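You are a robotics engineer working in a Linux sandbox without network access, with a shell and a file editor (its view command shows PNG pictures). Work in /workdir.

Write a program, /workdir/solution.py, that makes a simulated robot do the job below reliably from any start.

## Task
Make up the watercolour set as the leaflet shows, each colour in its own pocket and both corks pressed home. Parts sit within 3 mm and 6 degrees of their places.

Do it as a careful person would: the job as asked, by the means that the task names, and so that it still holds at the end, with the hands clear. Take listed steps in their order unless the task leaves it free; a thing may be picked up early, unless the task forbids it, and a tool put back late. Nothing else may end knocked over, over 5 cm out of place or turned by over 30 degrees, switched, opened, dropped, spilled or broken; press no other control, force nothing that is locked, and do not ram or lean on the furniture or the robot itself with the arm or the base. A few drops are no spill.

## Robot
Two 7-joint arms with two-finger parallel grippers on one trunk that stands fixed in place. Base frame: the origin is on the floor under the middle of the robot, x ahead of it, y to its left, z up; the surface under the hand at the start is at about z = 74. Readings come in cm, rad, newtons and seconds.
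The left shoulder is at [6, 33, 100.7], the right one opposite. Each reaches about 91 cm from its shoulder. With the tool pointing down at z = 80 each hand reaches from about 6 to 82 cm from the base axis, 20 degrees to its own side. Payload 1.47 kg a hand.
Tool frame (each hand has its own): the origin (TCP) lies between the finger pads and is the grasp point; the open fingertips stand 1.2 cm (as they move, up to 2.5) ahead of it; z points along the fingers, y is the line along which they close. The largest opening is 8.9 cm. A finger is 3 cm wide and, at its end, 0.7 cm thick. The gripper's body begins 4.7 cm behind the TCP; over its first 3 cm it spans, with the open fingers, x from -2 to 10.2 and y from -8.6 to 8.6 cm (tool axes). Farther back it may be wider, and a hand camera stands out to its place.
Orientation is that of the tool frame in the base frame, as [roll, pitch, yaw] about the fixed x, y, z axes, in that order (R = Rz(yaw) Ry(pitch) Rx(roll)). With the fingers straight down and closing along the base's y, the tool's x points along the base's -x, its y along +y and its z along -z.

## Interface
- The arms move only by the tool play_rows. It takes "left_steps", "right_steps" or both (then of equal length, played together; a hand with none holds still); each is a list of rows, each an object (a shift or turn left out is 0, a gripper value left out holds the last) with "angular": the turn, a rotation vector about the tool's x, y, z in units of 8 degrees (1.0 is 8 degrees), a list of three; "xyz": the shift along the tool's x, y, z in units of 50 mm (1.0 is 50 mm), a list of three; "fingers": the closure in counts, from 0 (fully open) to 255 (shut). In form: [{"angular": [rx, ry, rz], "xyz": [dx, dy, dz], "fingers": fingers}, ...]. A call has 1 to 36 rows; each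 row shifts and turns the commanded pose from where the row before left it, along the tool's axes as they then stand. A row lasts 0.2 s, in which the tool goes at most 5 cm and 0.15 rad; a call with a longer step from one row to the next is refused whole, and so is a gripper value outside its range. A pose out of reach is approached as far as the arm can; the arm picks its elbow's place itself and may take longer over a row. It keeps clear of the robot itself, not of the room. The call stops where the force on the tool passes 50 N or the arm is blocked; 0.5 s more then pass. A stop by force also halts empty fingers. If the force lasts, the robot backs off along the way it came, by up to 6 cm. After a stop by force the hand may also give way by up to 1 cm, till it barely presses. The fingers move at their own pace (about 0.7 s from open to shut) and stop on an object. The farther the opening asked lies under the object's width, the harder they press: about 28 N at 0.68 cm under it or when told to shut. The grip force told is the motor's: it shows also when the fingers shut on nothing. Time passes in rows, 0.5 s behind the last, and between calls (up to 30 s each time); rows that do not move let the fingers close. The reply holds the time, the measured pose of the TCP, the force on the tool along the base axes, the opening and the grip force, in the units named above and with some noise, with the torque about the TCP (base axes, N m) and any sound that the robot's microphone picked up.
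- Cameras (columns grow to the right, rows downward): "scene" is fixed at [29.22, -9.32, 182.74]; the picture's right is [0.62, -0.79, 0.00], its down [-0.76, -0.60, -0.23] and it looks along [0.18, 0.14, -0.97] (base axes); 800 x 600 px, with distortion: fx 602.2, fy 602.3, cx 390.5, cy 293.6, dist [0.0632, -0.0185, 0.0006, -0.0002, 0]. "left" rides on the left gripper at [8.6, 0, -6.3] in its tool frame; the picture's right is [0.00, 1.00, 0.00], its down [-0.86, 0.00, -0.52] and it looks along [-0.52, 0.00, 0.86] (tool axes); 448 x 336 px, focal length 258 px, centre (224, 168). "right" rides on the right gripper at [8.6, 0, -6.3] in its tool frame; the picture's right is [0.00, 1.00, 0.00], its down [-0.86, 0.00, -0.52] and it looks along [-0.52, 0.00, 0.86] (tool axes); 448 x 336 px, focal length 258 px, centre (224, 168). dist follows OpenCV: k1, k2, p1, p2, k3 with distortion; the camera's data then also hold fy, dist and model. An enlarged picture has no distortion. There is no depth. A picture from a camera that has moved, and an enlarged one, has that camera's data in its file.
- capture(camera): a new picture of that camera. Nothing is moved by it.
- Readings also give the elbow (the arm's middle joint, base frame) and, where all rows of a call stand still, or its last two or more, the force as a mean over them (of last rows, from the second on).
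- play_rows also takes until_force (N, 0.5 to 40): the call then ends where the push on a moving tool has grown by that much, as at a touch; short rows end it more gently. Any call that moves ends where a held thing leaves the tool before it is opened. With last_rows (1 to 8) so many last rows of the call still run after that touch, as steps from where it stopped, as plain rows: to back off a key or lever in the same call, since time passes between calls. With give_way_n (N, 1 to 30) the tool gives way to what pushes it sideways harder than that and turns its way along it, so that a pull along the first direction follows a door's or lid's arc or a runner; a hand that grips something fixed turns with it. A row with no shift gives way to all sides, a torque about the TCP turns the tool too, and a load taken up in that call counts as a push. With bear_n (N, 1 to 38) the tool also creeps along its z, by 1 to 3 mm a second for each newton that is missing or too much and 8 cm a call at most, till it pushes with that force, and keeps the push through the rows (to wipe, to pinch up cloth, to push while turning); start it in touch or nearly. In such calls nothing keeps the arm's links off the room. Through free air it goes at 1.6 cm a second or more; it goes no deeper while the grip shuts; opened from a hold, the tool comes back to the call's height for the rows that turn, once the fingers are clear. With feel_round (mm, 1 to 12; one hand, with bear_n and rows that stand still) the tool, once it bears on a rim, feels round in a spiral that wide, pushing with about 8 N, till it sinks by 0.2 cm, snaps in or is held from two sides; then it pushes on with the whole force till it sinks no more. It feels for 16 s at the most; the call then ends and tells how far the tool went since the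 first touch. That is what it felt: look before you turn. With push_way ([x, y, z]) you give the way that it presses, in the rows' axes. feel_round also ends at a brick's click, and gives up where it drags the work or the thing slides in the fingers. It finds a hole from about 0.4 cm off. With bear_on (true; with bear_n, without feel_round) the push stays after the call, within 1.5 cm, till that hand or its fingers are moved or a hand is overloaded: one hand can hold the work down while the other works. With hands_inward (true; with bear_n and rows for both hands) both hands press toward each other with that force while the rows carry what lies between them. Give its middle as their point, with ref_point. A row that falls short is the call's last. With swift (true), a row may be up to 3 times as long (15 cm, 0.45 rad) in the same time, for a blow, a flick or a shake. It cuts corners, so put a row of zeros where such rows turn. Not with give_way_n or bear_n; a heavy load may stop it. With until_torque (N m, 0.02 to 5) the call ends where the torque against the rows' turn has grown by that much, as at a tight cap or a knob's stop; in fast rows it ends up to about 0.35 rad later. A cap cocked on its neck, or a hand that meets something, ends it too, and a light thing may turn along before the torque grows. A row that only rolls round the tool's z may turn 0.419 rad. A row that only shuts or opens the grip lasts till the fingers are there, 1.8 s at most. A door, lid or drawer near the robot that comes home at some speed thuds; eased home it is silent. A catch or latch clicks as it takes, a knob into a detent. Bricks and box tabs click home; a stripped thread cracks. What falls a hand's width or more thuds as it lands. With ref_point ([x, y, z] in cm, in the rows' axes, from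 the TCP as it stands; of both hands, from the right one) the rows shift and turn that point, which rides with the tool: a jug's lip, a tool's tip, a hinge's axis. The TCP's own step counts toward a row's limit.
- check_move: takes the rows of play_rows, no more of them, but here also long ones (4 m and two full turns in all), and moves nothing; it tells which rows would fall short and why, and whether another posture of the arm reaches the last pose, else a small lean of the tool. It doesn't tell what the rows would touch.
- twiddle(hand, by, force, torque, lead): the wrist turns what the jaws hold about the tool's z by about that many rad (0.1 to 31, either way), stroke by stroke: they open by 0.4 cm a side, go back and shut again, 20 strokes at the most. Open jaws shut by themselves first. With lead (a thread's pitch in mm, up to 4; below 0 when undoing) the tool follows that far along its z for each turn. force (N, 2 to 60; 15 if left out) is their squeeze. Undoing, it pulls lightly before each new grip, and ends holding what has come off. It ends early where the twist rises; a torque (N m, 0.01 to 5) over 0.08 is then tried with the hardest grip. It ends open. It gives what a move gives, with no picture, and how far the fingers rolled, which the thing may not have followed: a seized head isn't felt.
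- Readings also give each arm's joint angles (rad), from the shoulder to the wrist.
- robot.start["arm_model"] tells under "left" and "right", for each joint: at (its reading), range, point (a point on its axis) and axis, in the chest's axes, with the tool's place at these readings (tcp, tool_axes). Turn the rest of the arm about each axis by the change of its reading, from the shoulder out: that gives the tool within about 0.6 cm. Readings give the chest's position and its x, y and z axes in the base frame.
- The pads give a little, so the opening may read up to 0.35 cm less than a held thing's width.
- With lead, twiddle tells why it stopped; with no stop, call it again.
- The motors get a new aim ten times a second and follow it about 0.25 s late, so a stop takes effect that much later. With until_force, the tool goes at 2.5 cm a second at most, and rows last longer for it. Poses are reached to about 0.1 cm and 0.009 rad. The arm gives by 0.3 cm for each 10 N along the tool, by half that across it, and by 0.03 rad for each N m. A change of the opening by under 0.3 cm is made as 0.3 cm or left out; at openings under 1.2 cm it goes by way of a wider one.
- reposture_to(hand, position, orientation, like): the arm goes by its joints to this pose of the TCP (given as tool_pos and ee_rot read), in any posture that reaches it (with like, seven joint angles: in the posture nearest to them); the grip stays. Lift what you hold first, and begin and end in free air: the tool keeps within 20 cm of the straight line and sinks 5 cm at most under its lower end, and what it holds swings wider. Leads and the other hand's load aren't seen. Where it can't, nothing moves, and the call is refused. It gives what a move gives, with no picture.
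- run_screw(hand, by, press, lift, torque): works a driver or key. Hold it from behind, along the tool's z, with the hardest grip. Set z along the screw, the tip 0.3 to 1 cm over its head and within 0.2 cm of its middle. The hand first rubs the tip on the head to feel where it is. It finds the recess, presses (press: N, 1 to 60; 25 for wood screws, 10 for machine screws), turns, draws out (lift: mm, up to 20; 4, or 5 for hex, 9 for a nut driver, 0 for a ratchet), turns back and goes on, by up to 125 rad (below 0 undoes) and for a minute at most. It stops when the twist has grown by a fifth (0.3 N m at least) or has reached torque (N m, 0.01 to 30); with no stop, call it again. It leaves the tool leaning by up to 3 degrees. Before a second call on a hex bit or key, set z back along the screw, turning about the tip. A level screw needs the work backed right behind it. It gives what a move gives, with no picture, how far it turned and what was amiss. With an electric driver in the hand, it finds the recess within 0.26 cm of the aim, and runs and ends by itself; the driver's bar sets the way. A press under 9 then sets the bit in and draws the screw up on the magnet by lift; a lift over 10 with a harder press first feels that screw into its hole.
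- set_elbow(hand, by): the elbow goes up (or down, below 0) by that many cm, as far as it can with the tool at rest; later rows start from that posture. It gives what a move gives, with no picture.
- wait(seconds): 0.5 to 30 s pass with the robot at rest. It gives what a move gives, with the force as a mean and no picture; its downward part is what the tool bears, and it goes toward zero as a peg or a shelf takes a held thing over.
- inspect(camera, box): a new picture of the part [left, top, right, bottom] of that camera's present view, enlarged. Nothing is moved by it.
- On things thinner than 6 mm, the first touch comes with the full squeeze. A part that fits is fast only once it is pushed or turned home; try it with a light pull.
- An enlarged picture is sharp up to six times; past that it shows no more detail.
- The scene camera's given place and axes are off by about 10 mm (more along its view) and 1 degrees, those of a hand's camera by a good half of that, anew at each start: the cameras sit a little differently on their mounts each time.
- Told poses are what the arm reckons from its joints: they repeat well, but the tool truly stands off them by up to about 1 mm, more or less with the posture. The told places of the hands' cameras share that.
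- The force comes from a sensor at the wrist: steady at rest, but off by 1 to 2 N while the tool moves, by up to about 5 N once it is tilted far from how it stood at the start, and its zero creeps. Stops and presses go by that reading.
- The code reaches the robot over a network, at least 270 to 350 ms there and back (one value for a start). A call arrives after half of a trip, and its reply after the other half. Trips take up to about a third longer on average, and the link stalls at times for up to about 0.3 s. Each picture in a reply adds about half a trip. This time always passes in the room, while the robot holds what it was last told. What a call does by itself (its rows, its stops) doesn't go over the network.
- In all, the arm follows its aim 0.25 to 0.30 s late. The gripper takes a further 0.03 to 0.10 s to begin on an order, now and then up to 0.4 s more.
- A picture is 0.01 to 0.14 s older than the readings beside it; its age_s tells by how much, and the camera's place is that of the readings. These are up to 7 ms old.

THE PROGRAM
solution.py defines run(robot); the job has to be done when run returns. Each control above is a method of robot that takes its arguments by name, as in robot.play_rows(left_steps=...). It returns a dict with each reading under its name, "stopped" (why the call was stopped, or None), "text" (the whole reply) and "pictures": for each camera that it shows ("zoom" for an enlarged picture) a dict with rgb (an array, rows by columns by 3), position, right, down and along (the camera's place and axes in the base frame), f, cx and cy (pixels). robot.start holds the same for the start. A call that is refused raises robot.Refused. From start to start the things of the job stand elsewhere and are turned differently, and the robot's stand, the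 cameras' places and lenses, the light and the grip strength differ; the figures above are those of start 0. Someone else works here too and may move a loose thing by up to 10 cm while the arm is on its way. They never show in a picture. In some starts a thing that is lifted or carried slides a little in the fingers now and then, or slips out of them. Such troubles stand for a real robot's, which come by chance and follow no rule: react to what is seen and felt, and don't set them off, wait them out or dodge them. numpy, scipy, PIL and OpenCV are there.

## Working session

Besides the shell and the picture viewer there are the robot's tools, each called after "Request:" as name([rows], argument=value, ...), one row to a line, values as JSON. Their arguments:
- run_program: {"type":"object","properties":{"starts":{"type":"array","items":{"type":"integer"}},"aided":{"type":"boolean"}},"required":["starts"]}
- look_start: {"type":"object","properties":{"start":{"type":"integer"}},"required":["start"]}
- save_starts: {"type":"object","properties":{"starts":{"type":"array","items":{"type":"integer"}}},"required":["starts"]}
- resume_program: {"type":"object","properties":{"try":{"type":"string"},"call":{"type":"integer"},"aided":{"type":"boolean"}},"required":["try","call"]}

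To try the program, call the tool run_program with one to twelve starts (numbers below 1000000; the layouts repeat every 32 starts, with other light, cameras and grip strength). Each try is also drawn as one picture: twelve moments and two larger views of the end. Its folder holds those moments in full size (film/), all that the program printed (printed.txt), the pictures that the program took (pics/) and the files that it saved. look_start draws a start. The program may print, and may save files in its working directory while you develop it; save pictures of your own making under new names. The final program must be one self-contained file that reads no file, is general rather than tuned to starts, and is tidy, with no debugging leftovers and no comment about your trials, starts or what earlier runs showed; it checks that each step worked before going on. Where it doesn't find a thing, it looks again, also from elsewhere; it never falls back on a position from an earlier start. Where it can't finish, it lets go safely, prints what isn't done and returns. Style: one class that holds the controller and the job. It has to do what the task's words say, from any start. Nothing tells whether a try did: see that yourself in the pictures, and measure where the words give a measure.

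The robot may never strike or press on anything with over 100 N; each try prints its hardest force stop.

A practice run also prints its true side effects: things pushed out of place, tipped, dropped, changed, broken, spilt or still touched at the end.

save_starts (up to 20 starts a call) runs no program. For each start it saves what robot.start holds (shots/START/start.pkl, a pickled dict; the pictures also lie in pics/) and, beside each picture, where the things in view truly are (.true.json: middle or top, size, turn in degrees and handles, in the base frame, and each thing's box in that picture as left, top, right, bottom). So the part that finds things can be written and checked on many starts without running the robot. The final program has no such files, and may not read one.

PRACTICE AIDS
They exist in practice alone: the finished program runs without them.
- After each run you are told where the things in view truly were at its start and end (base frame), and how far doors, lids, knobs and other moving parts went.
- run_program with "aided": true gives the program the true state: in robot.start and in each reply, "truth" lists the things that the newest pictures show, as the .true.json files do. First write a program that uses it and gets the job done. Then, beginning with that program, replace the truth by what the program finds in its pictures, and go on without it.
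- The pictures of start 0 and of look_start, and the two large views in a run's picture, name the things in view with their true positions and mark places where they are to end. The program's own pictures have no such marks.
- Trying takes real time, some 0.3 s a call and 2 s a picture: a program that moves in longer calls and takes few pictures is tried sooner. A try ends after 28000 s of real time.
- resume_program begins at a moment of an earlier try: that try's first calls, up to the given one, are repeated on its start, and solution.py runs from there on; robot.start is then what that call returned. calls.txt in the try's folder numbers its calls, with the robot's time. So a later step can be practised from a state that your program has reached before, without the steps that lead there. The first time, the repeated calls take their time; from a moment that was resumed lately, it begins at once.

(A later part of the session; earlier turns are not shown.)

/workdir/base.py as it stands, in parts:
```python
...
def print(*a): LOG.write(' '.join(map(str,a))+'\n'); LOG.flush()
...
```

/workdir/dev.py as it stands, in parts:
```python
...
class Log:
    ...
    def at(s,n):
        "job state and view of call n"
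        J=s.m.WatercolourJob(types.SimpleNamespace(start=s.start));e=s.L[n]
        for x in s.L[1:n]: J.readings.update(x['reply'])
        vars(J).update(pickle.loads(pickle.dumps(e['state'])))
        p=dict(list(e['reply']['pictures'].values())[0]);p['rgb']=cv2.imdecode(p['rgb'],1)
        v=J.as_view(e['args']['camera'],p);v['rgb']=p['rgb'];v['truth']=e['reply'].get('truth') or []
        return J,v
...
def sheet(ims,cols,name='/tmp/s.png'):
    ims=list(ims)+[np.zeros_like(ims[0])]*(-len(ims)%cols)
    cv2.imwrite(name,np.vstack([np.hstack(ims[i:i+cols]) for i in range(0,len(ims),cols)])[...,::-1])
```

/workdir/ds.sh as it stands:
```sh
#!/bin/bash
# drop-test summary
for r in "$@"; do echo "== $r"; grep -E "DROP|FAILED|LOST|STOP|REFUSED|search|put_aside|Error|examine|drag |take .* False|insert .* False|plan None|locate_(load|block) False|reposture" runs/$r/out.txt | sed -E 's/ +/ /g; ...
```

View /workdir/runs/015_start25/film.png

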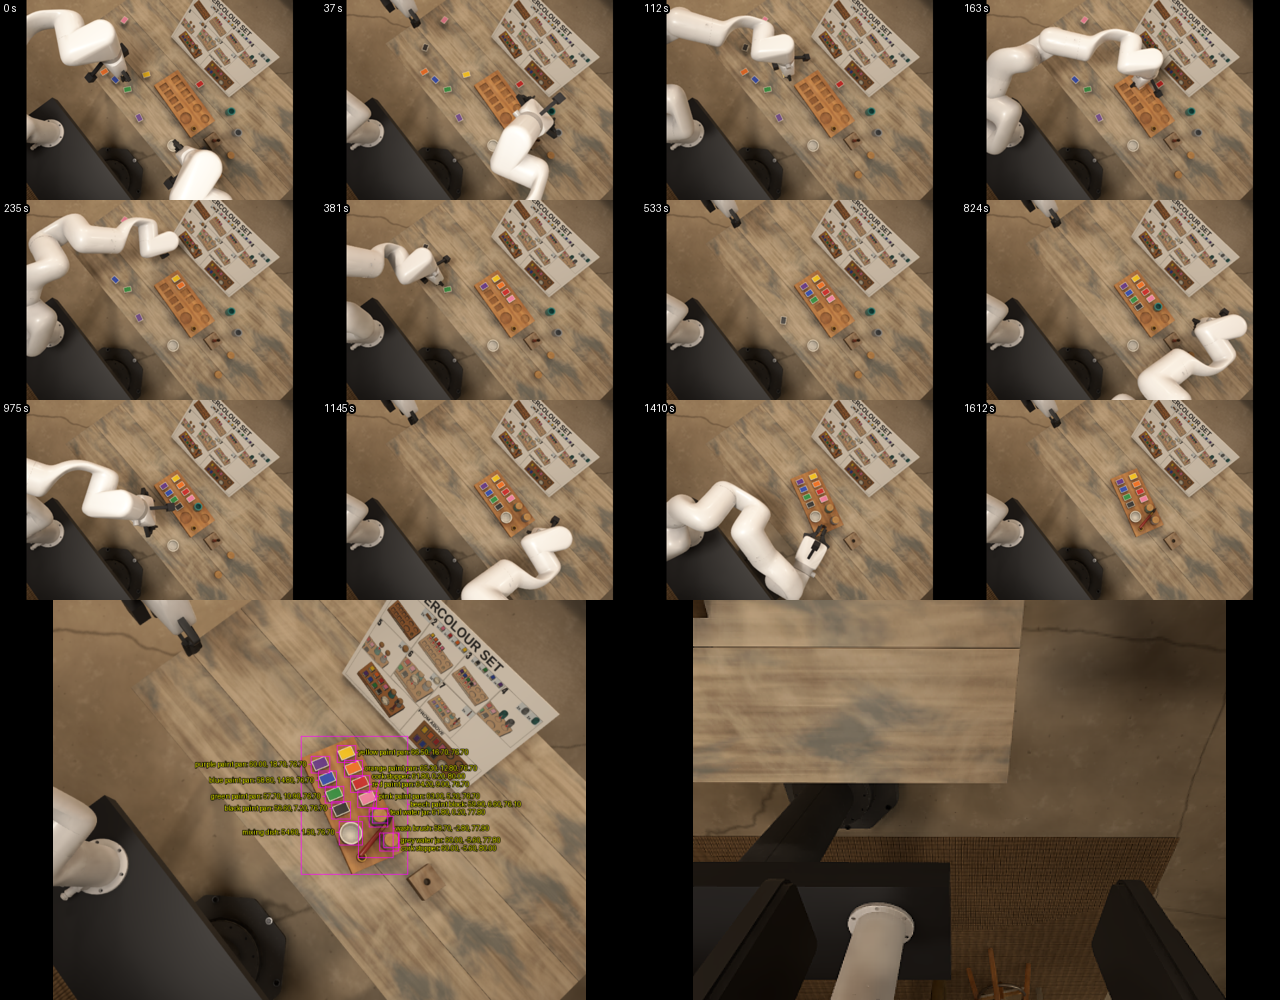

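```bash
cd /workdir && awk -F'[[ ]' '$2>=533' runs/015_start25/out.txt | sed -E 's/ +/ /g' | cut -c1-330 | head -70; cat t23.py
```

```text
[533 1318s] fit brush 0.79 [65.46 35.88 74.6 ] [ 0.24 -0.97 0. ]
[533 1318s] examine brush [65.57 35.84 74.6 ] ([65.46 35.88 74.6 ] [ 0.24 -0.97 0. ]) 
[533 1318s] turn plan {cost:6.76 hand:left stance:[65.84 34.36 76.86 -1.33 -0.16] upright:1.41 inside:<-7.41 0.00 3.47 y0.0 t81.0> width:1.20 play:2.00 grasp:{turn:None tilt:1.41 height:5.99 ahead:0.20 width:1.20} put_heading:0.37 goal:None}
[533 1318s] reposture 0.05
[535 1327s] get_ready left (-1.83 0.47 1.81 1.75 -0.45 1.52 0.04)
[540 1342s] take brush True 1.18
[542 1347s] locate_load True [-6.88 0.08 3.41] (0.16 -0.00 0.99) <57.61 -8.16 81.16 y21.3 t0.4> 
[543 1347s] locate_block True <62.29 3.82 73.93 y-95.4 t0.1> 
[545 1356s] lowered brush 0.00 0.54
[547 1360s] bearing [ 0.77 -0.28 0. ] [-0.62 0.89 6. ]
[550 1365s] lowered brush 0.00 0.46
[552 1368s] bearing [-0.27 -0.02 0. ] [-0.25 0.74 7.3 ]
[555 1374s] lowered brush 0.00 0.42
[557 1376s] bearing [0.31 0.05 0. ] [-0.34 0.78 7.3 ]
[560 1382s] lowered brush 0.00 0.39
[562 1385s] bearing [0.26 0.26 0. ] [0.05 0.41 6.5 ]
[565 1390s] lowered brush 0.00 0.33
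[567 1393s] bearing [-0.61 -0.07 0. ] [0.44 1.12 7. ]
[571 1399s] locate_load True [-7.3 0.12 3.79] (0.17 -0.00 0.99) <58.04 -8.05 80.10 y21.3 t0.3> 
[572 1399s] locate_block False <62.29 3.82 73.93 y-95.4 t0.1> 
[574 1405s] search_block True <59.98 6.63 74.00 y-106.3 t0.0>
[576 1410s] locate_load True [-7.28 0.21 2.95] (0.12 -0.01 0.99) <52.31 -4.60 80.87 y21.6 t2.8> 
[577 1410s] locate_block True <59.91 6.47 73.89 y-106.6 t0.1> 
[579 1417s] lowered brush 0.00 2.02
[581 1420s] bearing [1.22 0.22 0. ] [-0.84 0.33 7.4 ]
[584 1425s] lowered brush 0.00 2.01
[586 1428s] bearing [1.86 0.57 0. ] [-0.6 0.13 7.2 ]
[589 1434s] lowered brush 0.00 1.96
[591 1437s] bearing [0.42 0.81 0. ] [-0.11 0.26 7.8 ]
[594 1442s] lowered brush 0.00 1.88
[596 1445s] bearing [0.71 0.39 0. ] [-1.62 1.07 8.4 ]
[599 1450s] lowered brush 0.00 1.85
[601 1453s] bearing [1.18 0.6 0. ] [-1.25 0.92 7.7 ]
[607 1467s] set_down brush <60.35 -17.97 76.46 y2.0 t0.4> 
[607 1467s] put_aside brush
[607 1467s] insert brush False 
[607 1467s] retrieve brush True 172.87
[610 1477s] get_ready left (-1.83 0.47 1.82 1.75 -0.46 1.52 0.03)
[618 1495s] stands? 0.09 0.52
[618 1495s] stands? 0.08 0.40
[618 1495s] stands? 0.08 0.40
[618 1495s] stands? 0.10 0.31
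[618 1495s] fit brush 0.19 [ 62.99 -19.9 74.6 ] [0.12 0.99 0. ]
[618 1495s] examine brush [ 60.52 -17.91 74. ] None 
[620 1503s] spots ((0.73 [ 51.34 -11.44 74.6 ]) (0.56 [ 54.59 -10.19 74.6 ]) (0.56 [64.34 -3.94 74.6 ]) (0.51 [66.09 1.31 74.6 ]))
[628 1532s] fit brush 0.70 [ 51.63 -11.36 74.6 ] [-0.91 -0.41 0. ]
[628 1532s] examine brush [ 51.34 -11.44 74.6 ] ([ 51.63 -11.36 74.6 ] [-0.91 -0.41 0. ]) 
[628 1532s] turn plan {cost:7.69 hand:left stance:[ 50.21 -12. 76.86 -2.71 -0.16] upright:1.41 inside:<-7.41 0.00 3.47 y-0.0 t81.0> width:1.20 play:2.00 grasp:{turn:None tilt:1.41 height:5.99 ahead:0.20 width:1.20} put_heading:0.37 goal:None}
[631 1544s] get_ready right (-1.82 0.47 1.81 1.74 -0.45 1.52 0.03)
[636 1559s] take brush True 1.18
[638 1566s] locate_load True [-7.17 0.08 4.08] (0.26 -0.00 0.96) <53.70 -4.19 80.71 y21.4 t6.5> 
[639 1566s] locate_block True <59.83 6.44 73.82 y-106.7 t0.2> 
[642 1574s] holding LOST 2.00
[642 1574s] insert brush False 
[642 1574s] retrieve brush True 190.60
[642 1574s] reposture -1.07
[644 1584s] get_ready left (-1.83 0.47 1.82 1.75 -0.46 1.52 0.04)
[652 1602s] stands? 0.13 0.73
[652 1602s] stands? 0.23 0.52
[652 1602s] stands? 0.29 0.65
[652 1602s] stands? 0.10 0.54
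[652 1602s] examine brush [52.82 -4.4 75.66] ([52.82 -4.38 81.96] [0. 0. 1.]) 
[652 1602s] retrieve brush True 190.88
[655 1612s] get_ready left (-1.83 0.47 1.81 1.75 -0.46 1.52 0.03)
[655 1612s] cpu 190.93
from dev import *
import sys
G=Log(sys.argv[1])
for n in range(int(sys.argv[2]),int(sys.argv[3])+1):
    e=G.L[n];r=e['reply'];a=e['args'];h=a.get('hand') or ('left' if 'left_steps' in a else 'right' if 'right_steps' in a else a.get('camera'))
    if h+'_tool_pos' not in r: print(n,e['control']);continue
    print(n,e['control'],h,len(a.get(h+'_steps',[])),{k:v for k,v in a.items() if 'steps' not in k and k not in('hand','like','orientation')},np.array(r[h+'_tool_pos']),np.array(r[h+'_ee_rot']),'F',np.array(r[h+'_contact_force']),'op',r[h+'_opening'],'q',np.array(r[h+'_joint angles']),r.get('stopped') or '')
```

```bash
cd /workdir && python3 t23.py 015_start25 540 576 | cut -c1-215 | sed -E 's/ +/ /g'; cat > t44.py <<'E'
from dev import *
import sys
G=Log(sys.argv[1]);ims=[]
for n in map(int,sys.argv[2:]):
    J,v=G.at(n);ims.append(cv2.resize(v['rgb'],(448,336),interpolation=cv2.INTER_AREA))
sheet(ims,4)
E
python3 t44.py 015_start25 542 543 571 572 576 577 638 639 646 648 650 652
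```

```text
540 play_rows left 4 {} [65.84 34.45 81.67] [ 3.14 0.15 -1.33] F [-0.1 0.3 -0.2] op 1.18 q [-0.75 1.03 1.16 1.53 -1.09 1.35 -0.74] 
541 play_rows left 22 {} [55.34 -8.89 88.57] [ 3.14 -1.41 0.38] F [ 0.4 0.1 -0.2] op 1.18 q [ 0.44 0.97 0.85 1.69 -2.05 1.83 2.31] 
542 inspect
543 capture
544 play_rows left 3 {} [55.35 -8.87 85.94] [-3.14 -1.41 0.37] F [1. 0.4 0.1] op 1.18 q [ 0.45 1.03 0.84 1.67 -2.08 1.84 2.34] 
545 play_rows left 36 {'until_force': 12} [55.4 -8.95 83.75] [ 3.13 -1.42 0.39] F [1. 0.6 0.3] op 1.18 q [ 0.48 1.07 0.81 1.64 -2.09 1.84 2.37] stopped in row 26 (left hand): the force on the tool changed by
546 play_rows left 3 {} [55.38 -8.93 83.91] [-3.14 -1.41 0.37] F [ 0.7 0.3 -0.1] op 1.18 q [ 0.47 1.07 0.81 1.65 -2.09 1.83 2.36] 
547 play_rows left 3 {} [55.47 -8.96 83.74] [ 3.13 -1.42 0.39] F [-0.2 0.9 5.9] op 1.18 q [ 0.48 1.07 0.81 1.64 -2.09 1.83 2.37] 
548 play_rows left 1 {} [55.37 -8.93 83.93] [-3.14 -1.41 0.37] F [ 0.9 0.7 -0.5] op 1.18 q [ 0.47 1.06 0.81 1.65 -2.08 1.83 2.36] 
549 play_rows left 1 {} [55.28 -8.9 84.03] [ 3.14 -1.41 0.38] F [ 1. 0.5 -0.3] op 1.18 q [ 0.47 1.06 0.81 1.65 -2.08 1.83 2.37] 
550 play_rows left 20 {'until_force': 12} [55.4 -8.91 83.67] [ 3.12 -1.42 0.4 ] F [0.9 0.4 0.6] op 1.18 q [ 0.48 1.07 0.8 1.64 -2.08 1.83 2.37] stopped in row 12 (left hand): the force on the tool changed by
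551 play_rows left 3 {} [55.24 -8.94 83.8 ] [ 3.14 -1.4 0.38] F [ 0.7 0.1 -0.2] op 1.18 q [ 0.48 1.06 0.81 1.65 -2.07 1.83 2.37] 
552 play_rows left 3 {} [55.39 -8.96 83.66] [ 3.1 -1.42 0.41] F [0.2 0.7 7.1] op 1.18 q [ 0.48 1.07 0.79 1.64 -2.09 1.83 2.38] 
553 play_rows left 1 {} [55.26 -8.91 83.88] [ 3.13 -1.41 0.38] F [ 0.6 0.1 -0.3] op 1.18 q [ 0.48 1.06 0.8 1.65 -2.08 1.82 2.37] 
554 play_rows left 1 {} [55.32 -8.84 83.87] [ 3.12 -1.41 0.39] F [ 0.2 -0.3 -0.4] op 1.18 q [ 0.47 1.05 0.8 1.66 -2.08 1.82 2.37] 
555 play_rows left 18 {'until_force': 12} [55.49 -8.87 83.64] [ 3.11 -1.41 0.4 ] F [1. 0.5 0.6] op 1.18 q [ 0.48 1.06 0.79 1.64 -2.08 1.82 2.38] stopped in row 11 (left hand): the force on the tool changed by
556 play_rows left 3 {} [55.33 -8.89 83.76] [ 3.12 -1.41 0.4 ] F [ 0.6 0.2 -0.2] op 1.18 q [ 0.48 1.06 0.79 1.65 -2.07 1.82 2.38] 
557 play_rows left 3 {} [55.47 -8.91 83.62] [ 3.09 -1.42 0.43] F [0. 0.8 7.1] op 1.18 q [ 0.49 1.07 0.78 1.64 -2.08 1.82 2.38] 
558 play_rows left 1 {} [55.38 -8.85 83.8 ] [ 3.12 -1.41 0.4 ] F [0.8 0.2 0. ] op 1.18 q [ 0.48 1.05 0.79 1.65 -2.07 1.82 2.38] 
559 play_rows left 1 {} [55.36 -8.89 83.81] [ 3.12 -1.41 0.4 ] F [1.1 0.7 0. ] op 1.18 q [ 0.49 1.06 0.79 1.64 -2.07 1.82 2.38] 
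560 play_rows left 18 {'until_force': 12} [55.38 -8.9 83.61] [ 3.11 -1.41 0.41] F [0.8 0.1 0.5] op 1.18 q [ 0.49 1.06 0.78 1.64 -2.07 1.81 2.38] stopped in row 11 (left hand): the force on the tool changed by
561 play_rows left 3 {} [55.28 -8.93 83.69] [ 3.12 -1.41 0.4 ] F [ 0.1 0.2 -0.3] op 1.18 q [ 0.49 1.05 0.78 1.64 -2.06 1.81 2.38] 
562 play_rows left 3 {} [55.39 -8.95 83.57] [ 3.09 -1.42 0.43] F [0. 0.6 6.2] op 1.18 q [ 0.5 1.06 0.78 1.64 -2.07 1.82 2.39] 
563 play_rows left 1 {} [55.29 -8.94 83.8 ] [ 3.12 -1.41 0.4 ] F [ 0.8 0.4 -0.1] op 1.18 q [ 0.49 1.05 0.78 1.64 -2.06 1.81 2.38] 
564 play_rows left 1 {} [55.26 -8.98 83.81] [ 3.13 -1.41 0.39] F [0.7 1.3 0. ] op 1.18 q [ 0.5 1.05 0.78 1.64 -2.06 1.82 2.38] 
565 play_rows left 18 {'until_force': 12} [55.3 -9.03 83.55] [ 3.12 -1.41 0.4 ] F [0.3 0.8 1.3] op 1.18 q [ 0.5 1.06 0.77 1.63 -2.06 1.81 2.38] stopped in row 11 (left hand): the force on the tool changed by
566 play_rows left 3 {} [55.31 -9.02 83.67] [-3.12 -1.41 0.35] F [ 0.4 0.2 -0.3] op 1.18 q [ 0.5 1.05 0.77 1.64 -2.06 1.81 2.37] 
567 play_rows left 3 {} [55.33 -9.04 83.55] [-3.14 -1.42 0.37] F [0.4 1.4 6.7] op 1.18 q [ 0.51 1.06 0.77 1.64 -2.06 1.81 2.38] 
568 play_rows left 1 {} [55.25 -8.95 83.7 ] [-3.12 -1.41 0.35] F [ 0.6 0.2 -0.3] op 1.18 q [ 0.5 1.04 0.77 1.65 -2.06 1.8 2.38] 
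569 play_rows left 1 {} [55.39 -8.94 83.75] [-3.12 -1.41 0.35] F [ 0. -0.1 -0.2] op 1.18 q [ 0.5 1.04 0.77 1.64 -2.06 1.8 2.37] 
570 play_rows left 11 {} [55.51 -8.86 88.01] [-3.13 -1.41 0.37] F [ 0. -0.1 -0.6] op 1.18 q [ 0.47 0.96 0.8 1.68 -2.02 1.79 2.33] 
571 inspect
572 capture
573 play_rows left 16 {} [63.46 3.12 98.52] [-3.14 -0.32 -0.48] F [0.6 0.7 0. ] op 1.18 q [-0.46 0.86 1.39 1.55 -1.02 1.18 0.55] 
574 capture
575 play_rows left 16 {} [50.51 -5.01 88.59] [ 3.13 -1.41 0.39] F [ 0.5 0.1 -0.2] op 1.18 q [ 0.4 0.82 0.86 1.93 -1.92 1.84 2.44] 
576 inspect
```

View /tmp/s.png

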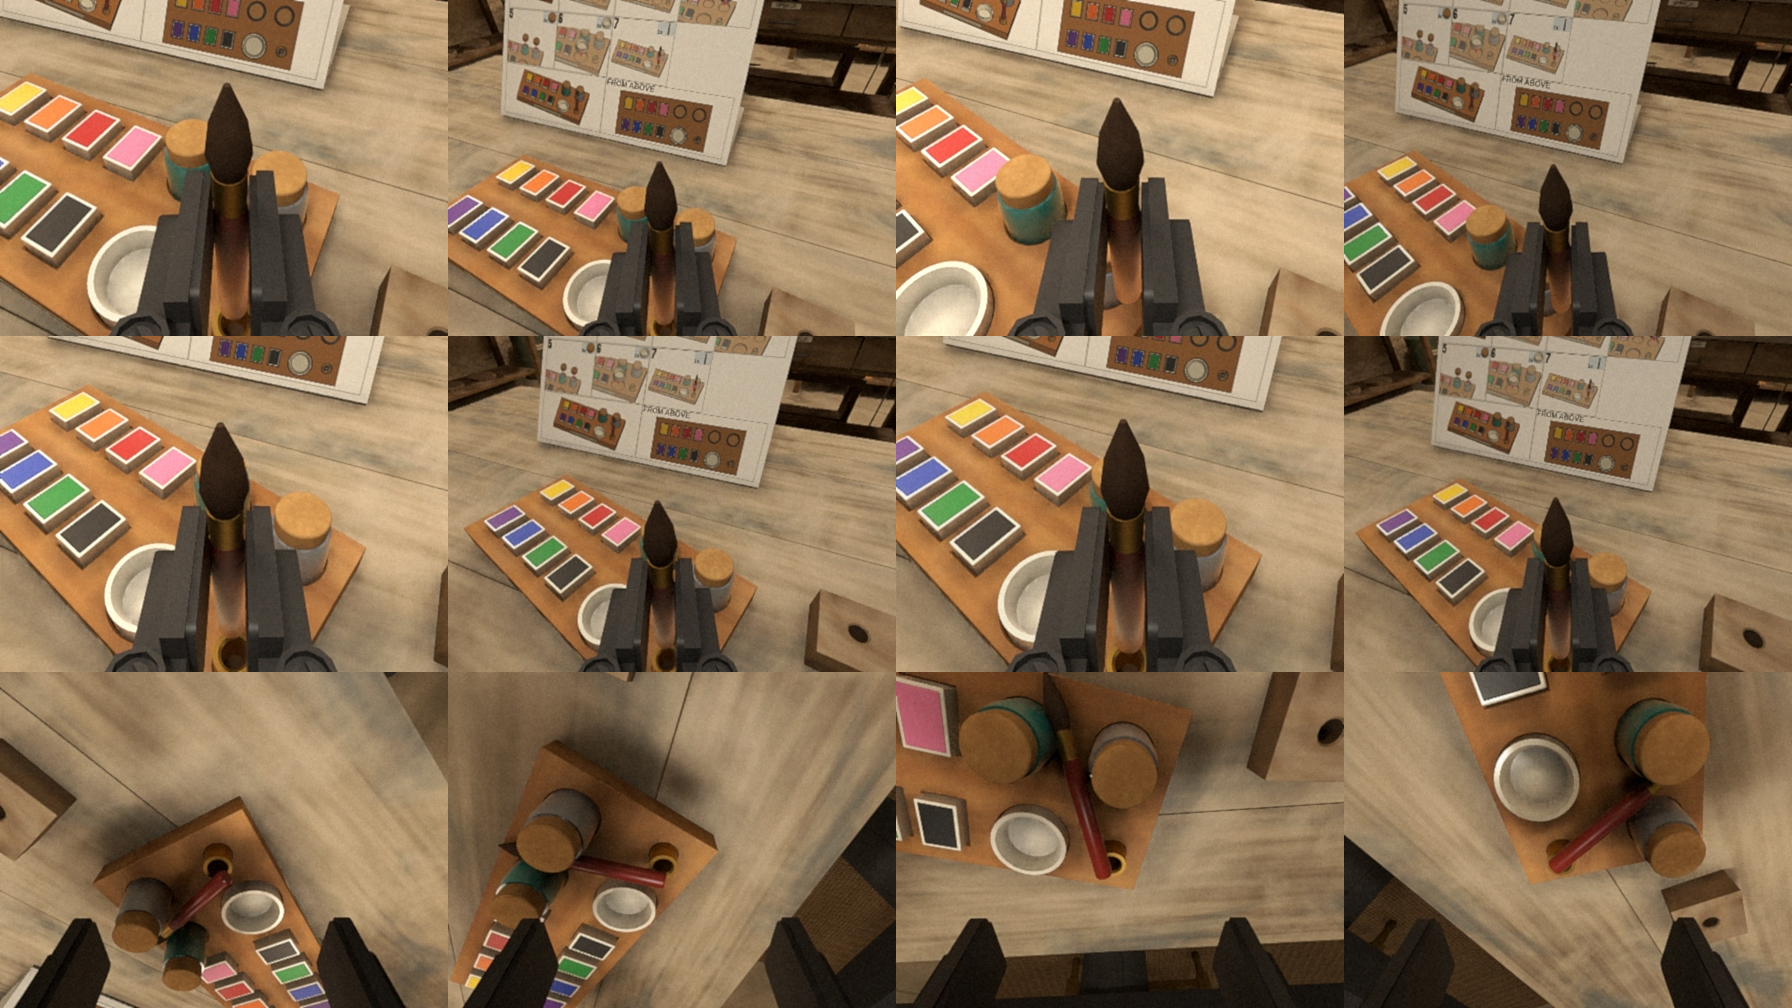

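```bash
cd /workdir && ./ds.sh 015_start28 015_start30 | cut -c1-130; grep -E "fit grey" runs/015_start3/out.txt | head -3; sed -n 568,574p runs/015_start25/calls.txt | cut -c1-150; python3 - <<'E'
from dev import *
G=Log('015_start25');rows=G.L[570]['args']['left_steps']
open('solution.py','w').write('''
def show(robot,tag):
    r=robot.capture(camera="left")
    print(tag,r["t"],[(t["centre"],t["yaw"],t["tilt"]) for t in r["truth"] if "beech" in t["name"]])
def run(robot):
    show(robot,"before")
    for row in %r:
        r=robot.play_rows(left_steps=[row]);print(r["left_tool_pos"][2],r["left_contact_force"],end=" ");show(robot,"")
'''%rows)
E
```

```text
== 015_start28
[50] DROPS {np.str_('green pan'), np.str_('teal jar'), np.str_('grey jar'), np.str_('black pan'), np.str_('second cork')}
[136] DROP green pan False [42.15 20.18 79.02 0.29 1.22]
[137] holding LOST 4.39
[138] reposture 0.15
[150] examine green pan [42.13 19.54 74.9 ] ([42.21 19.62 74.9 ] [-0. -0. -1.]) 
[169] examine green pan [41.82 18.9 75.8 ] ([41.99 18.98 75.3 ] [-0.25 -0.97 0. ]) 
[178] reposture -0.21
[190] examine green pan [41.86 18.9 74.9 ] ([41.9 18.9 74.9] [0. 0. 1.]) 
[212] DROP black pan True [66.69 -0.61 81.97 0.4 0.8 ]
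[213] holding LOST 4.39
[226] examine black pan [75.54 0.81 74.9 ] ([75.34 0.89 74.5 ] [-0.1 0. -1. ]) 
[231] holding LOST 4.37
[232] take black pan False 4.37
[247] examine black pan [73.42 -8.3 75.8 ] ([73.04 -8.3 74.9 ] [-0. 0. -1.]) 
[269] examine black pan [ 49.48 -24.64 75.8 ] ([ 49.56 -24.56 75.3 ] [ 0.1 -1. 0. ]) 
[288] examine black pan [ 49.45 -24.81 74.9 ] ([ 49.58 -24.9 74.9 ] [0. 0. 1.]) 
[310] DROP teal jar True [54.29 -9.18 82.69 1.39 0. ]
[311] holding LOST 4.63
[322] examine teal jar [54.44 -9.24 78.6 ] ([54.23 -9.28 78.62] [0. 0. 1.]) 
[341] examine teal jar [ 41.7 -13.23 76. ] ([ 41.62 -13.35 76. ] [0. 0. 1.]) 
[363] DROP grey jar False [50.95 -3.39 81.96 -0.34 1.22]
[364] holding LOST 4.61
[365] reposture 0.14
[377] examine grey jar [46.55 2.31 75.9 ] ([46.55 2.24 75.9 ] [ 0.87 -0.49 0. ]) 
[389] travel FAILED left [43.07 2.54 79.82 -2.18 0.89] [43.43 2.36 79.81 -2.17 0.89] (-2.31 -0.59 2.58 2.00 1.18 1.37 -2.60)
[402] examine grey jar [43.45 2.72 76. ] ([43.45 2.72 76. ] [0. 0. 1.]) 
[444] DROP second cork False [ 46.69 -29.81 79.42 -0.36 0.7 ]
[445] holding LOST 4.03
[456] examine second cork [ 49.19 -30.59 75.05] ([ 49.27 -30.67 75.05] [0. 0. 1.]) 
== 015_start30
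[50] DROPS {np.str_('grey jar'), np.str_('first cork'), np.str_('orange pan'), np.str_('yellow pan'), np.str_('teal jar')}
[52] DROP yellow pan True [67.78 0.05 83.75 -0.28 0.91]
[53] holding LOST 3.39
[66] examine yellow pan [71.28 -2.44 77.9 ] ([70.83 -2.44 77.72] [ 0.22 -0.97 -0.13]) 
[78] reposture 0.09
[90] examine yellow pan [ 66.19 -47.58 74.9 ] ([ 66.32 -47.87 74.9 ] [-0. -0. 1.]) 
[112] DROP orange pan True [73.05 -2.78 87.89 -0.1 1.85]
[113] holding LOST 4.41
[126] examine orange pan [80.5 -3.87 75.3 ] ([80.5 -3.95 75.42] [-1. -0.06 0.03]) 
[146] examine orange pan [54.13 1.29 74.9 ] ([54.09 1.25 74.9 ] [ 0. 0. -1.]) 
[165] examine orange pan [53.88 1.15 75.8 ] ([53.92 0.94 75.3 ] [0.66 0.75 0. ]) 
[184] examine orange pan [53.8 1.26 74.9 ] ([53.84 1.04 74.9 ] [0. 0. 1.]) 
[186] REFUSED reposture_to it found no way there; nothing moved
[302] DROP teal jar True [ 73.28 -12.68 85.82 -0.4 1.54]
[303] holding LOST 4.56
[316] examine teal jar [ 80.04 -11.31 76. ] ([ 79.54 -12.1 75.9 ] [ 0.66 -0.75 0. ]) 
[335] examine teal jar [50.09 -6.68 75.9 ] ([49.94 -6.59 75.9 ] [-0.62 0.79 0. ]) 
[354] examine teal jar [49.83 -6.82 76. ] ([49.91 -6.94 76. ] [0. 0. 1.]) 
[381] DROP grey jar True [71.47 -2.71 83.6 -0.55 0.7 ]
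[382] holding LOST 4.60
[395] examine grey jar [79.9 -3.9 76. ] ([79.9 -3.86 76. ] [ 0. -0. -1.]) 
[417] examine grey jar [60.12 12.96 75.9 ] ([59.58 13.13 75.9 ] [0.23 0.97 0. ]) 
[417] reposture 0.14
[438] examine grey jar [59.96 12.36 76. ] ([60. 12.23 76. ] [0. 0. 1.]) 
[462] STOP play_rows stopped in row 19 (right hand): the arm was blocked; the commanded pose is now the measured one
[462] travel FAILED right [ 64.43 -16.37 88.26 -0.39 1.83] [ 63.9 -17.7 90.61 -0.37 1.73] (-1.86 -1.32 2.38 1.89 1.40 -1.00 0.10)
[463] STOP play_rows stopped in row 7 (right hand): the arm was blocked; the commanded pose is now the measured one
[463] travel FAILED right [ 62.17 -16.17 88.81 0.27 1.85] [ 62.82 -16.64 90.6 0.02 1.81] (-1.90 -1.39 2.28 2.15 0.86 -1.28 0.72)
[464] STOP play_rows stopped in row 3 (right hand): the arm was blocked; the commanded pose is now the measured one
[464] travel FAILED right [65.02 -9.41 86.96 -0.37 1.81] [ 62.88 -16.38 90.92 -0. 1.81] (-1.88 -1.39 2.28 2.13 0.89 -1.25 0.69)
[465] STOP play_rows stopped in row 3 (right hand): the arm was blocked (hand on something outside); the commanded pose is now the
[465] travel FAILED right [ 69.81 -11.92 88.85 -0.51 1.85] [ 62.99 -16.86 90.88 -0.03 1.81] (-1.88 -1.39 2.28 2.13 0.91 -1.23 0.67
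[466] STOP play_rows stopped in row 3 (right hand): the arm was blocked (hand on something outside); the commanded pose is now the
[466] travel FAILED right [ 63.33 -21.73 88.74 -0.59 1.85] [ 63.05 -17.92 91.05 -0.07 1.81] (-1.88 -1.39 2.28 2.13 0.96 -1.21 0.64
[467] STOP play_rows stopped in row 3 (right hand): the arm was blocked (hand on something outside); the commanded pose is now the
[467] travel FAILED right [ 71.36 -12.74 88.21 -0.31 1.85] [ 63.1 -18.7 91.02 -0.1 1.81] (-1.88 -1.39 2.28 2.13 0.98 -1.19 0.62)
[468] STOP play_rows stopped in row 4 (right hand): the arm was blocked (hand on something outside); the commanded pose is now the
[468] travel FAILED right [61.97 -4.25 88.31 0.06 1.85] [ 62.75 -15.71 91.43 -0.08 1.82] (-1.83 -1.40 2.28 2.10 1.02 -1.17 0.58)
[469] STOP play_rows stopped in row 3 (right hand): the arm was blocked (hand on something outside); the commanded pose is now the
[469] travel FAILED right [75.2 2.03 88.99 0.26 1.85] [ 62.93 -15.72 91.23 -0.08 1.81] (-1.83 -1.40 2.28 2.10 1.02 -1.16 0.58)
[470] STOP play_rows stopped in row 3 (right hand): the arm was blocked; the commanded pose is now the measured one
[470] travel FAILED right [ 65.03 -24.09 88.12 -0.74 1.85] [ 62.91 -16.85 91.28 -0.12 1.81] (-1.83 -1.40 2.28 2.10 1.06 -1.13 0.55
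[471] STOP play_rows stopped in row 3 (right hand): the arm was blocked (hand on something outside); the commanded pose is now the
[471] travel FAILED right [66.99 -2.66 88.49 0.19 1.85] [ 62.96 -16.67 91.25 -0.12 1.81] (-1.83 -1.40 2.28 2.09 1.05 -1.13 0.55)
[472] STOP play_rows stopped in row 3 (right hand): the arm was blocked (hand on something outside); the commanded pose is now the
[472] travel FAILED right [ 64.92 -20.85 88.27 0.11 1.85] [ 63.07 -16.02 91.26 -0.09 1.81] (-1.83 -1.40 2.28 2.09 1.03 -1.14 0.59)
[473] STOP play_rows stopped in row 3 (right hand): the arm was blocked (hand on something outside); the commanded pose is now the
[473] travel FAILED right [64.7 -2.3 87.89 0.26 1.85] [ 63.1 -15.38 91.28 -0.07 1.81] (-1.82 -1.41 2.27 2.09 1.02 -1.14 0.59)
[474] STOP play_rows stopped in row 3 (right hand): the arm was blocked; the commanded pose is now the measured one
[474] travel FAILED right [ 60.51 -14.21 88.72 -0.43 1.85] [ 63.07 -15.75 91.33 -0.1 1.81] (-1.81 -1.41 2.27 2.09 1.05 -1.12 0.56)
[475] STOP play_rows stopped in row 3 (right hand): the arm was blocked; the commanded pose is now the measured one
[475] travel FAILED right [ 70.08 -15.47 88.58 -0.28 1.85] [ 63.11 -15.87 91.3 -0.1 1.81] (-1.81 -1.41 2.27 2.09 1.05 -1.12 0.56)
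[476] STOP play_rows stopped in row 4 (right hand): the arm was blocked; the commanded pose is now the measured one
[476] travel FAILED right [61.06 -7.23 88.76 -0.09 1.85] [ 62.66 -13.71 91.37 -0.09 1.81] (-1.77 -1.41 2.28 2.06 1.09 -1.10 0.52)
[477] STOP play_rows stopped in row 3 (right hand): the arm was blocked (hand on something outside); the commanded pose is now the
[477] travel FAILED right [71.15 2.43 88.89 -0.5 1.85] [ 62.03 -13.68 92.33 -0.1 1.82] (-1.75 -1.38 2.27 2.09 1.10 -1.10 0.51)
[478] STOP play_rows stopped in row 9 (right hand): the arm was blocked; the commanded pose is now the measured one
[478] travel FAILED right [72.29 -2.65 88.75 0.01 1.82] [72.46 -2.5 92.01 0.01 1.84] (-1.97 -1.60 2.19 1.34 1.27 -0.88 0.15)
[479] DROP first cork True [71.71 -3.66 88.9 0.95 1.85]
[480] holding LOST 4.10
[481] reposture -1.47
[495] examine first cork [77.66 -2.74 75.05] ([77.62 -2.82 74.65] [0.08 0.12 0.99]) 
[514] examine first cork [49.86 -3.93 75.05] ([49.86 -3.97 75.05] [0. 0. 1.]) 
[299 693s]     fit grey jar 0.30 [44.68 -3.77 79.44] [-0.66 -0.75  0.  ]
[307 714s]     fit grey jar 0.35 [ 35.3  -14.99  75.74] [ 0.99  0.   -0.16]
[315 734s]     fit grey jar 0.14 [31.17 -3.82 75.9 ] [ 0.13 -0.99  0.  ]
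568 1394.5 s play_rows
569 1395.6 s play_rows
570 1398.8 s play_rows
571 1399.2 s inspect
572 1400.3 s capture
573 1404.8 s play_rows
574 1405.2 s capture
```

Request:
resume_program(try="015_start25", call=569, aided=true)

```text
start 25: the program crashed; ended at 1396 s after 1 calls; force stops 0; side effects: ps brush is still touched; picture: runs/016_start25/film.png
truly, at the start (base frame, cm): beech paint block middle [62.2, 3.9, 76.1], turned -96.0 degrees; yellow paint pan middle [57.6, 26.1, 74.9], turned -113.0 degrees; orange paint pan middle [42.8, 40.3, 74.9], turned -96.0 degrees; red paint pan middle [74.3, 5.9, 74.9], turned 85.0 degrees; pink paint pan middle [67.5, 55.6, 74.9], turned 105.0 degrees; purple paint pan middle [41.5, 12.1, 74.9], turned 168.0 degrees; blue paint pan middle [44.4, 33.8, 74.9], turned -174.0 degrees; green paint pan middle [45.9, 26.2, 74.9], turned 61.0 degrees; black paint pan middle [50.9, 50.0, 74.9], turned 123.0 degrees; teal water jar middle [76.0, -13.3, 76.0], turned -111.0 degrees; grey water jar middle [71.6, -22.2, 76.0], turned 136.0 degrees; mixing dish middle [45.3, -7.7, 74.9], turned 38.0 degrees; wash brush middle [60.6, -17.9, 80.9], turned -95.0 degrees; cork stopper middle [52.4, -30.0, 75.0], turned -139.0 degrees; cork stopper middle [62.5, -27.6, 75.0], turned 2.0 degrees; drilled brush block middle [60.6, -17.9, 75.5], turned -95.0 degrees
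truly, at the end (base frame, cm): beech paint block middle [62.3, 4.0, 76.1], turned -95.0 degrees; yellow paint pan middle [66.8, 15.2, 76.7], turned -95.0 degrees; orange paint pan middle [66.4, 11.2, 76.7], turned 84.0 degrees; red paint pan middle [66.1, 7.2, 76.7], turned 85.0 degrees; pink paint pan middle [65.7, 3.2, 76.7], turned -96.0 degrees; purple paint pan middle [60.0, 15.9, 76.7], turned -95.0 degrees; blue paint pan middle [59.7, 11.9, 76.7], turned 85.0 degrees; green paint pan middle [59.3, 7.8, 76.7], turned -96.0 degrees; black paint pan middle [58.9, 3.9, 76.7], turned -95.0 degrees; teal water jar middle [65.4, -1.9, 77.8], turned 132.0 degrees; grey water jar middle [64.8, -7.9, 77.8], turned -171.0 degrees; mixing dish middle [58.2, -2.1, 76.7], turned 51.0 degrees; wash brush middle [57.5, -8.2, 82.3], turned 102.0 degrees; cork stopper middle [65.4, -1.9, 80.0], turned -114.0 degrees; cork stopper middle [64.8, -7.9, 80.0], turned 34.0 degrees; drilled brush block middle [60.6, -17.9, 75.5], turned -95.0 degrees
Traceback (most recent call last):
  File "solution.py", line 6, in run
    show(robot,"before")
    ~~~~^^^^^^^^^^^^^^^^
  File "solution.py", line 4, in show
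    print(tag,r["t"],[(t["centre"],t["yaw"],t["tilt"]) for t in r["truth"] if "beech" in t["name"]])
              ~^^^^^
KeyError: 't'
```

```bash
cd /workdir && python3 - <<'E'
from dev import *
G=Log('015_start25');rows=G.L[570]['args']['left_steps']
print(np.array([r['xyz'] for r in rows]).T*5)
open('solution.py','w').write('''
def show(robot):
    r=robot.capture(camera="left")
    print([(t["centre"],t["yaw"],t["tilt"]) for t in r["truth"] if "beech" in t["name"]])
def run(robot):
    for row in %r:
        r=robot.play_rows(left_steps=[row]);print(r["left_tool_pos"][2],r["left_contact_force"],end=" ");show(robot)
'''%rows)
E
```

```text
[[ 0.63  0.63  0.63  0.63  0.63  0.02  0.22  0.22  0.22  0.22  0.22]
 [-2.47 -2.47 -2.47 -2.47 -2.47 -0.02  2.47  2.47  2.47  2.47  2.47]
 [-1.44 -1.44 -1.44 -1.44 -1.44  0.09  1.31  1.31  1.31  1.31  1.31]]
```

Request:
resume_program(try="015_start25", call=569, aided=true)

```text
start 25: the program ran to its end; ended at 1415 s after 22 calls; force stops 0; side effects: ps brush is still touched; picture: runs/017_start25/film.png
truly, at the start (base frame, cm): beech paint block middle [62.2, 3.9, 76.1], turned -96.0 degrees; yellow paint pan middle [57.6, 26.1, 74.9], turned -113.0 degrees; orange paint pan middle [42.8, 40.3, 74.9], turned -96.0 degrees; red paint pan middle [74.3, 5.9, 74.9], turned 85.0 degrees; pink paint pan middle [67.5, 55.6, 74.9], turned 105.0 degrees; purple paint pan middle [41.5, 12.1, 74.9], turned 168.0 degrees; blue paint pan middle [44.4, 33.8, 74.9], turned -174.0 degrees; green paint pan middle [45.9, 26.2, 74.9], turned 61.0 degrees; black paint pan middle [50.9, 50.0, 74.9], turned 123.0 degrees; teal water jar middle [76.0, -13.3, 76.0], turned -111.0 degrees; grey water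 jar middle [71.6, -22.2, 76.0], turned 136.0 degrees; mixing dish middle [45.3, -7.7, 74.9], turned 38.0 degrees; wash brush middle [60.6, -17.9, 80.9], turned -95.0 degrees; cork stopper middle [52.4, -30.0, 75.0], turned -139.0 degrees; cork stopper middle [62.5, -27.6, 75.0], turned 2.0 degrees; drilled brush block middle [60.6, -17.9, 75.5], turned -95.0 degrees
truly, at the end (base frame, cm): beech paint block middle [60.0, 6.6, 76.1], turned -106.0 degrees; yellow paint pan middle [66.5, 16.7, 76.7], turned -106.0 degrees; orange paint pan middle [65.3, 12.9, 76.7], turned 74.0 degrees; red paint pan middle [64.2, 9.1, 76.7], turned 74.0 degrees; pink paint pan middle [63.1, 5.2, 76.7], turned -107.0 degrees; purple paint pan middle [60.0, 18.7, 76.7], turned -106.0 degrees; blue paint pan middle [58.9, 14.8, 76.7], turned 74.0 degrees; green paint pan middle [57.7, 10.9, 76.7], turned -106.0 degrees; black paint pan middle [56.6, 7.2, 76.7], turned -106.0 degrees; teal water jar middle [61.9, 0.2, 77.8], turned 122.0 degrees; grey water jar middle [60.2, -5.6, 77.8], turned 179.0 degrees; mixing dish middle [54.8, 1.4, 76.7], turned 41.0 degrees; wash brush middle [57.8, -8.0, 86.6], turned 106.0 degrees; cork stopper middle [61.9, 0.2, 80.0], turned -124.0 degrees; cork stopper middle [60.2, -5.6, 80.0], turned 24.0 degrees; drilled brush block middle [60.6, -17.9, 75.5], turned -95.0 degrees
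84.72 [2.8, -4.7, -1.3] [([61.4, 4.8, 76.1], -99.0, 0)]
85.54 [2.0, -5.5, -1.2] [([60.4, 6.0, 76.1], -104.0, 0)]
86.28 [0.5, 0.1, -0.2] [([60.0, 6.6, 76.1], -106.0, 0)]
87.21 [0.5, 0.1, -0.4] [([60.0, 6.6, 76.1], -106.0, 0)]
88.02 [0.6, 0.1, -0.2] [([60.0, 6.6, 76.1], -106.0, 0)]
88.0 [0.5, 0.2, -0.2] [([60.0, 6.6, 76.1], -106.0, 0)]
88.02 [0.9, -0.1, -0.1] [([60.0, 6.6, 76.1], -106.0, 0)]
88.09 [0.2, -0.3, -0.3] [([60.0, 6.6, 76.1], -106.0, 0)]
88.03 [0.1, 0.2, -0.5] [([60.0, 6.6, 76.1], -106.0, 0)]
88.07 [0.4, 0.2, -0.5] [([60.0, 6.6, 76.1], -106.0, 0)]
88.09 [0.4, 0.2, -0.2] [([60.0, 6.6, 76.1], -106.0, 0)]
```

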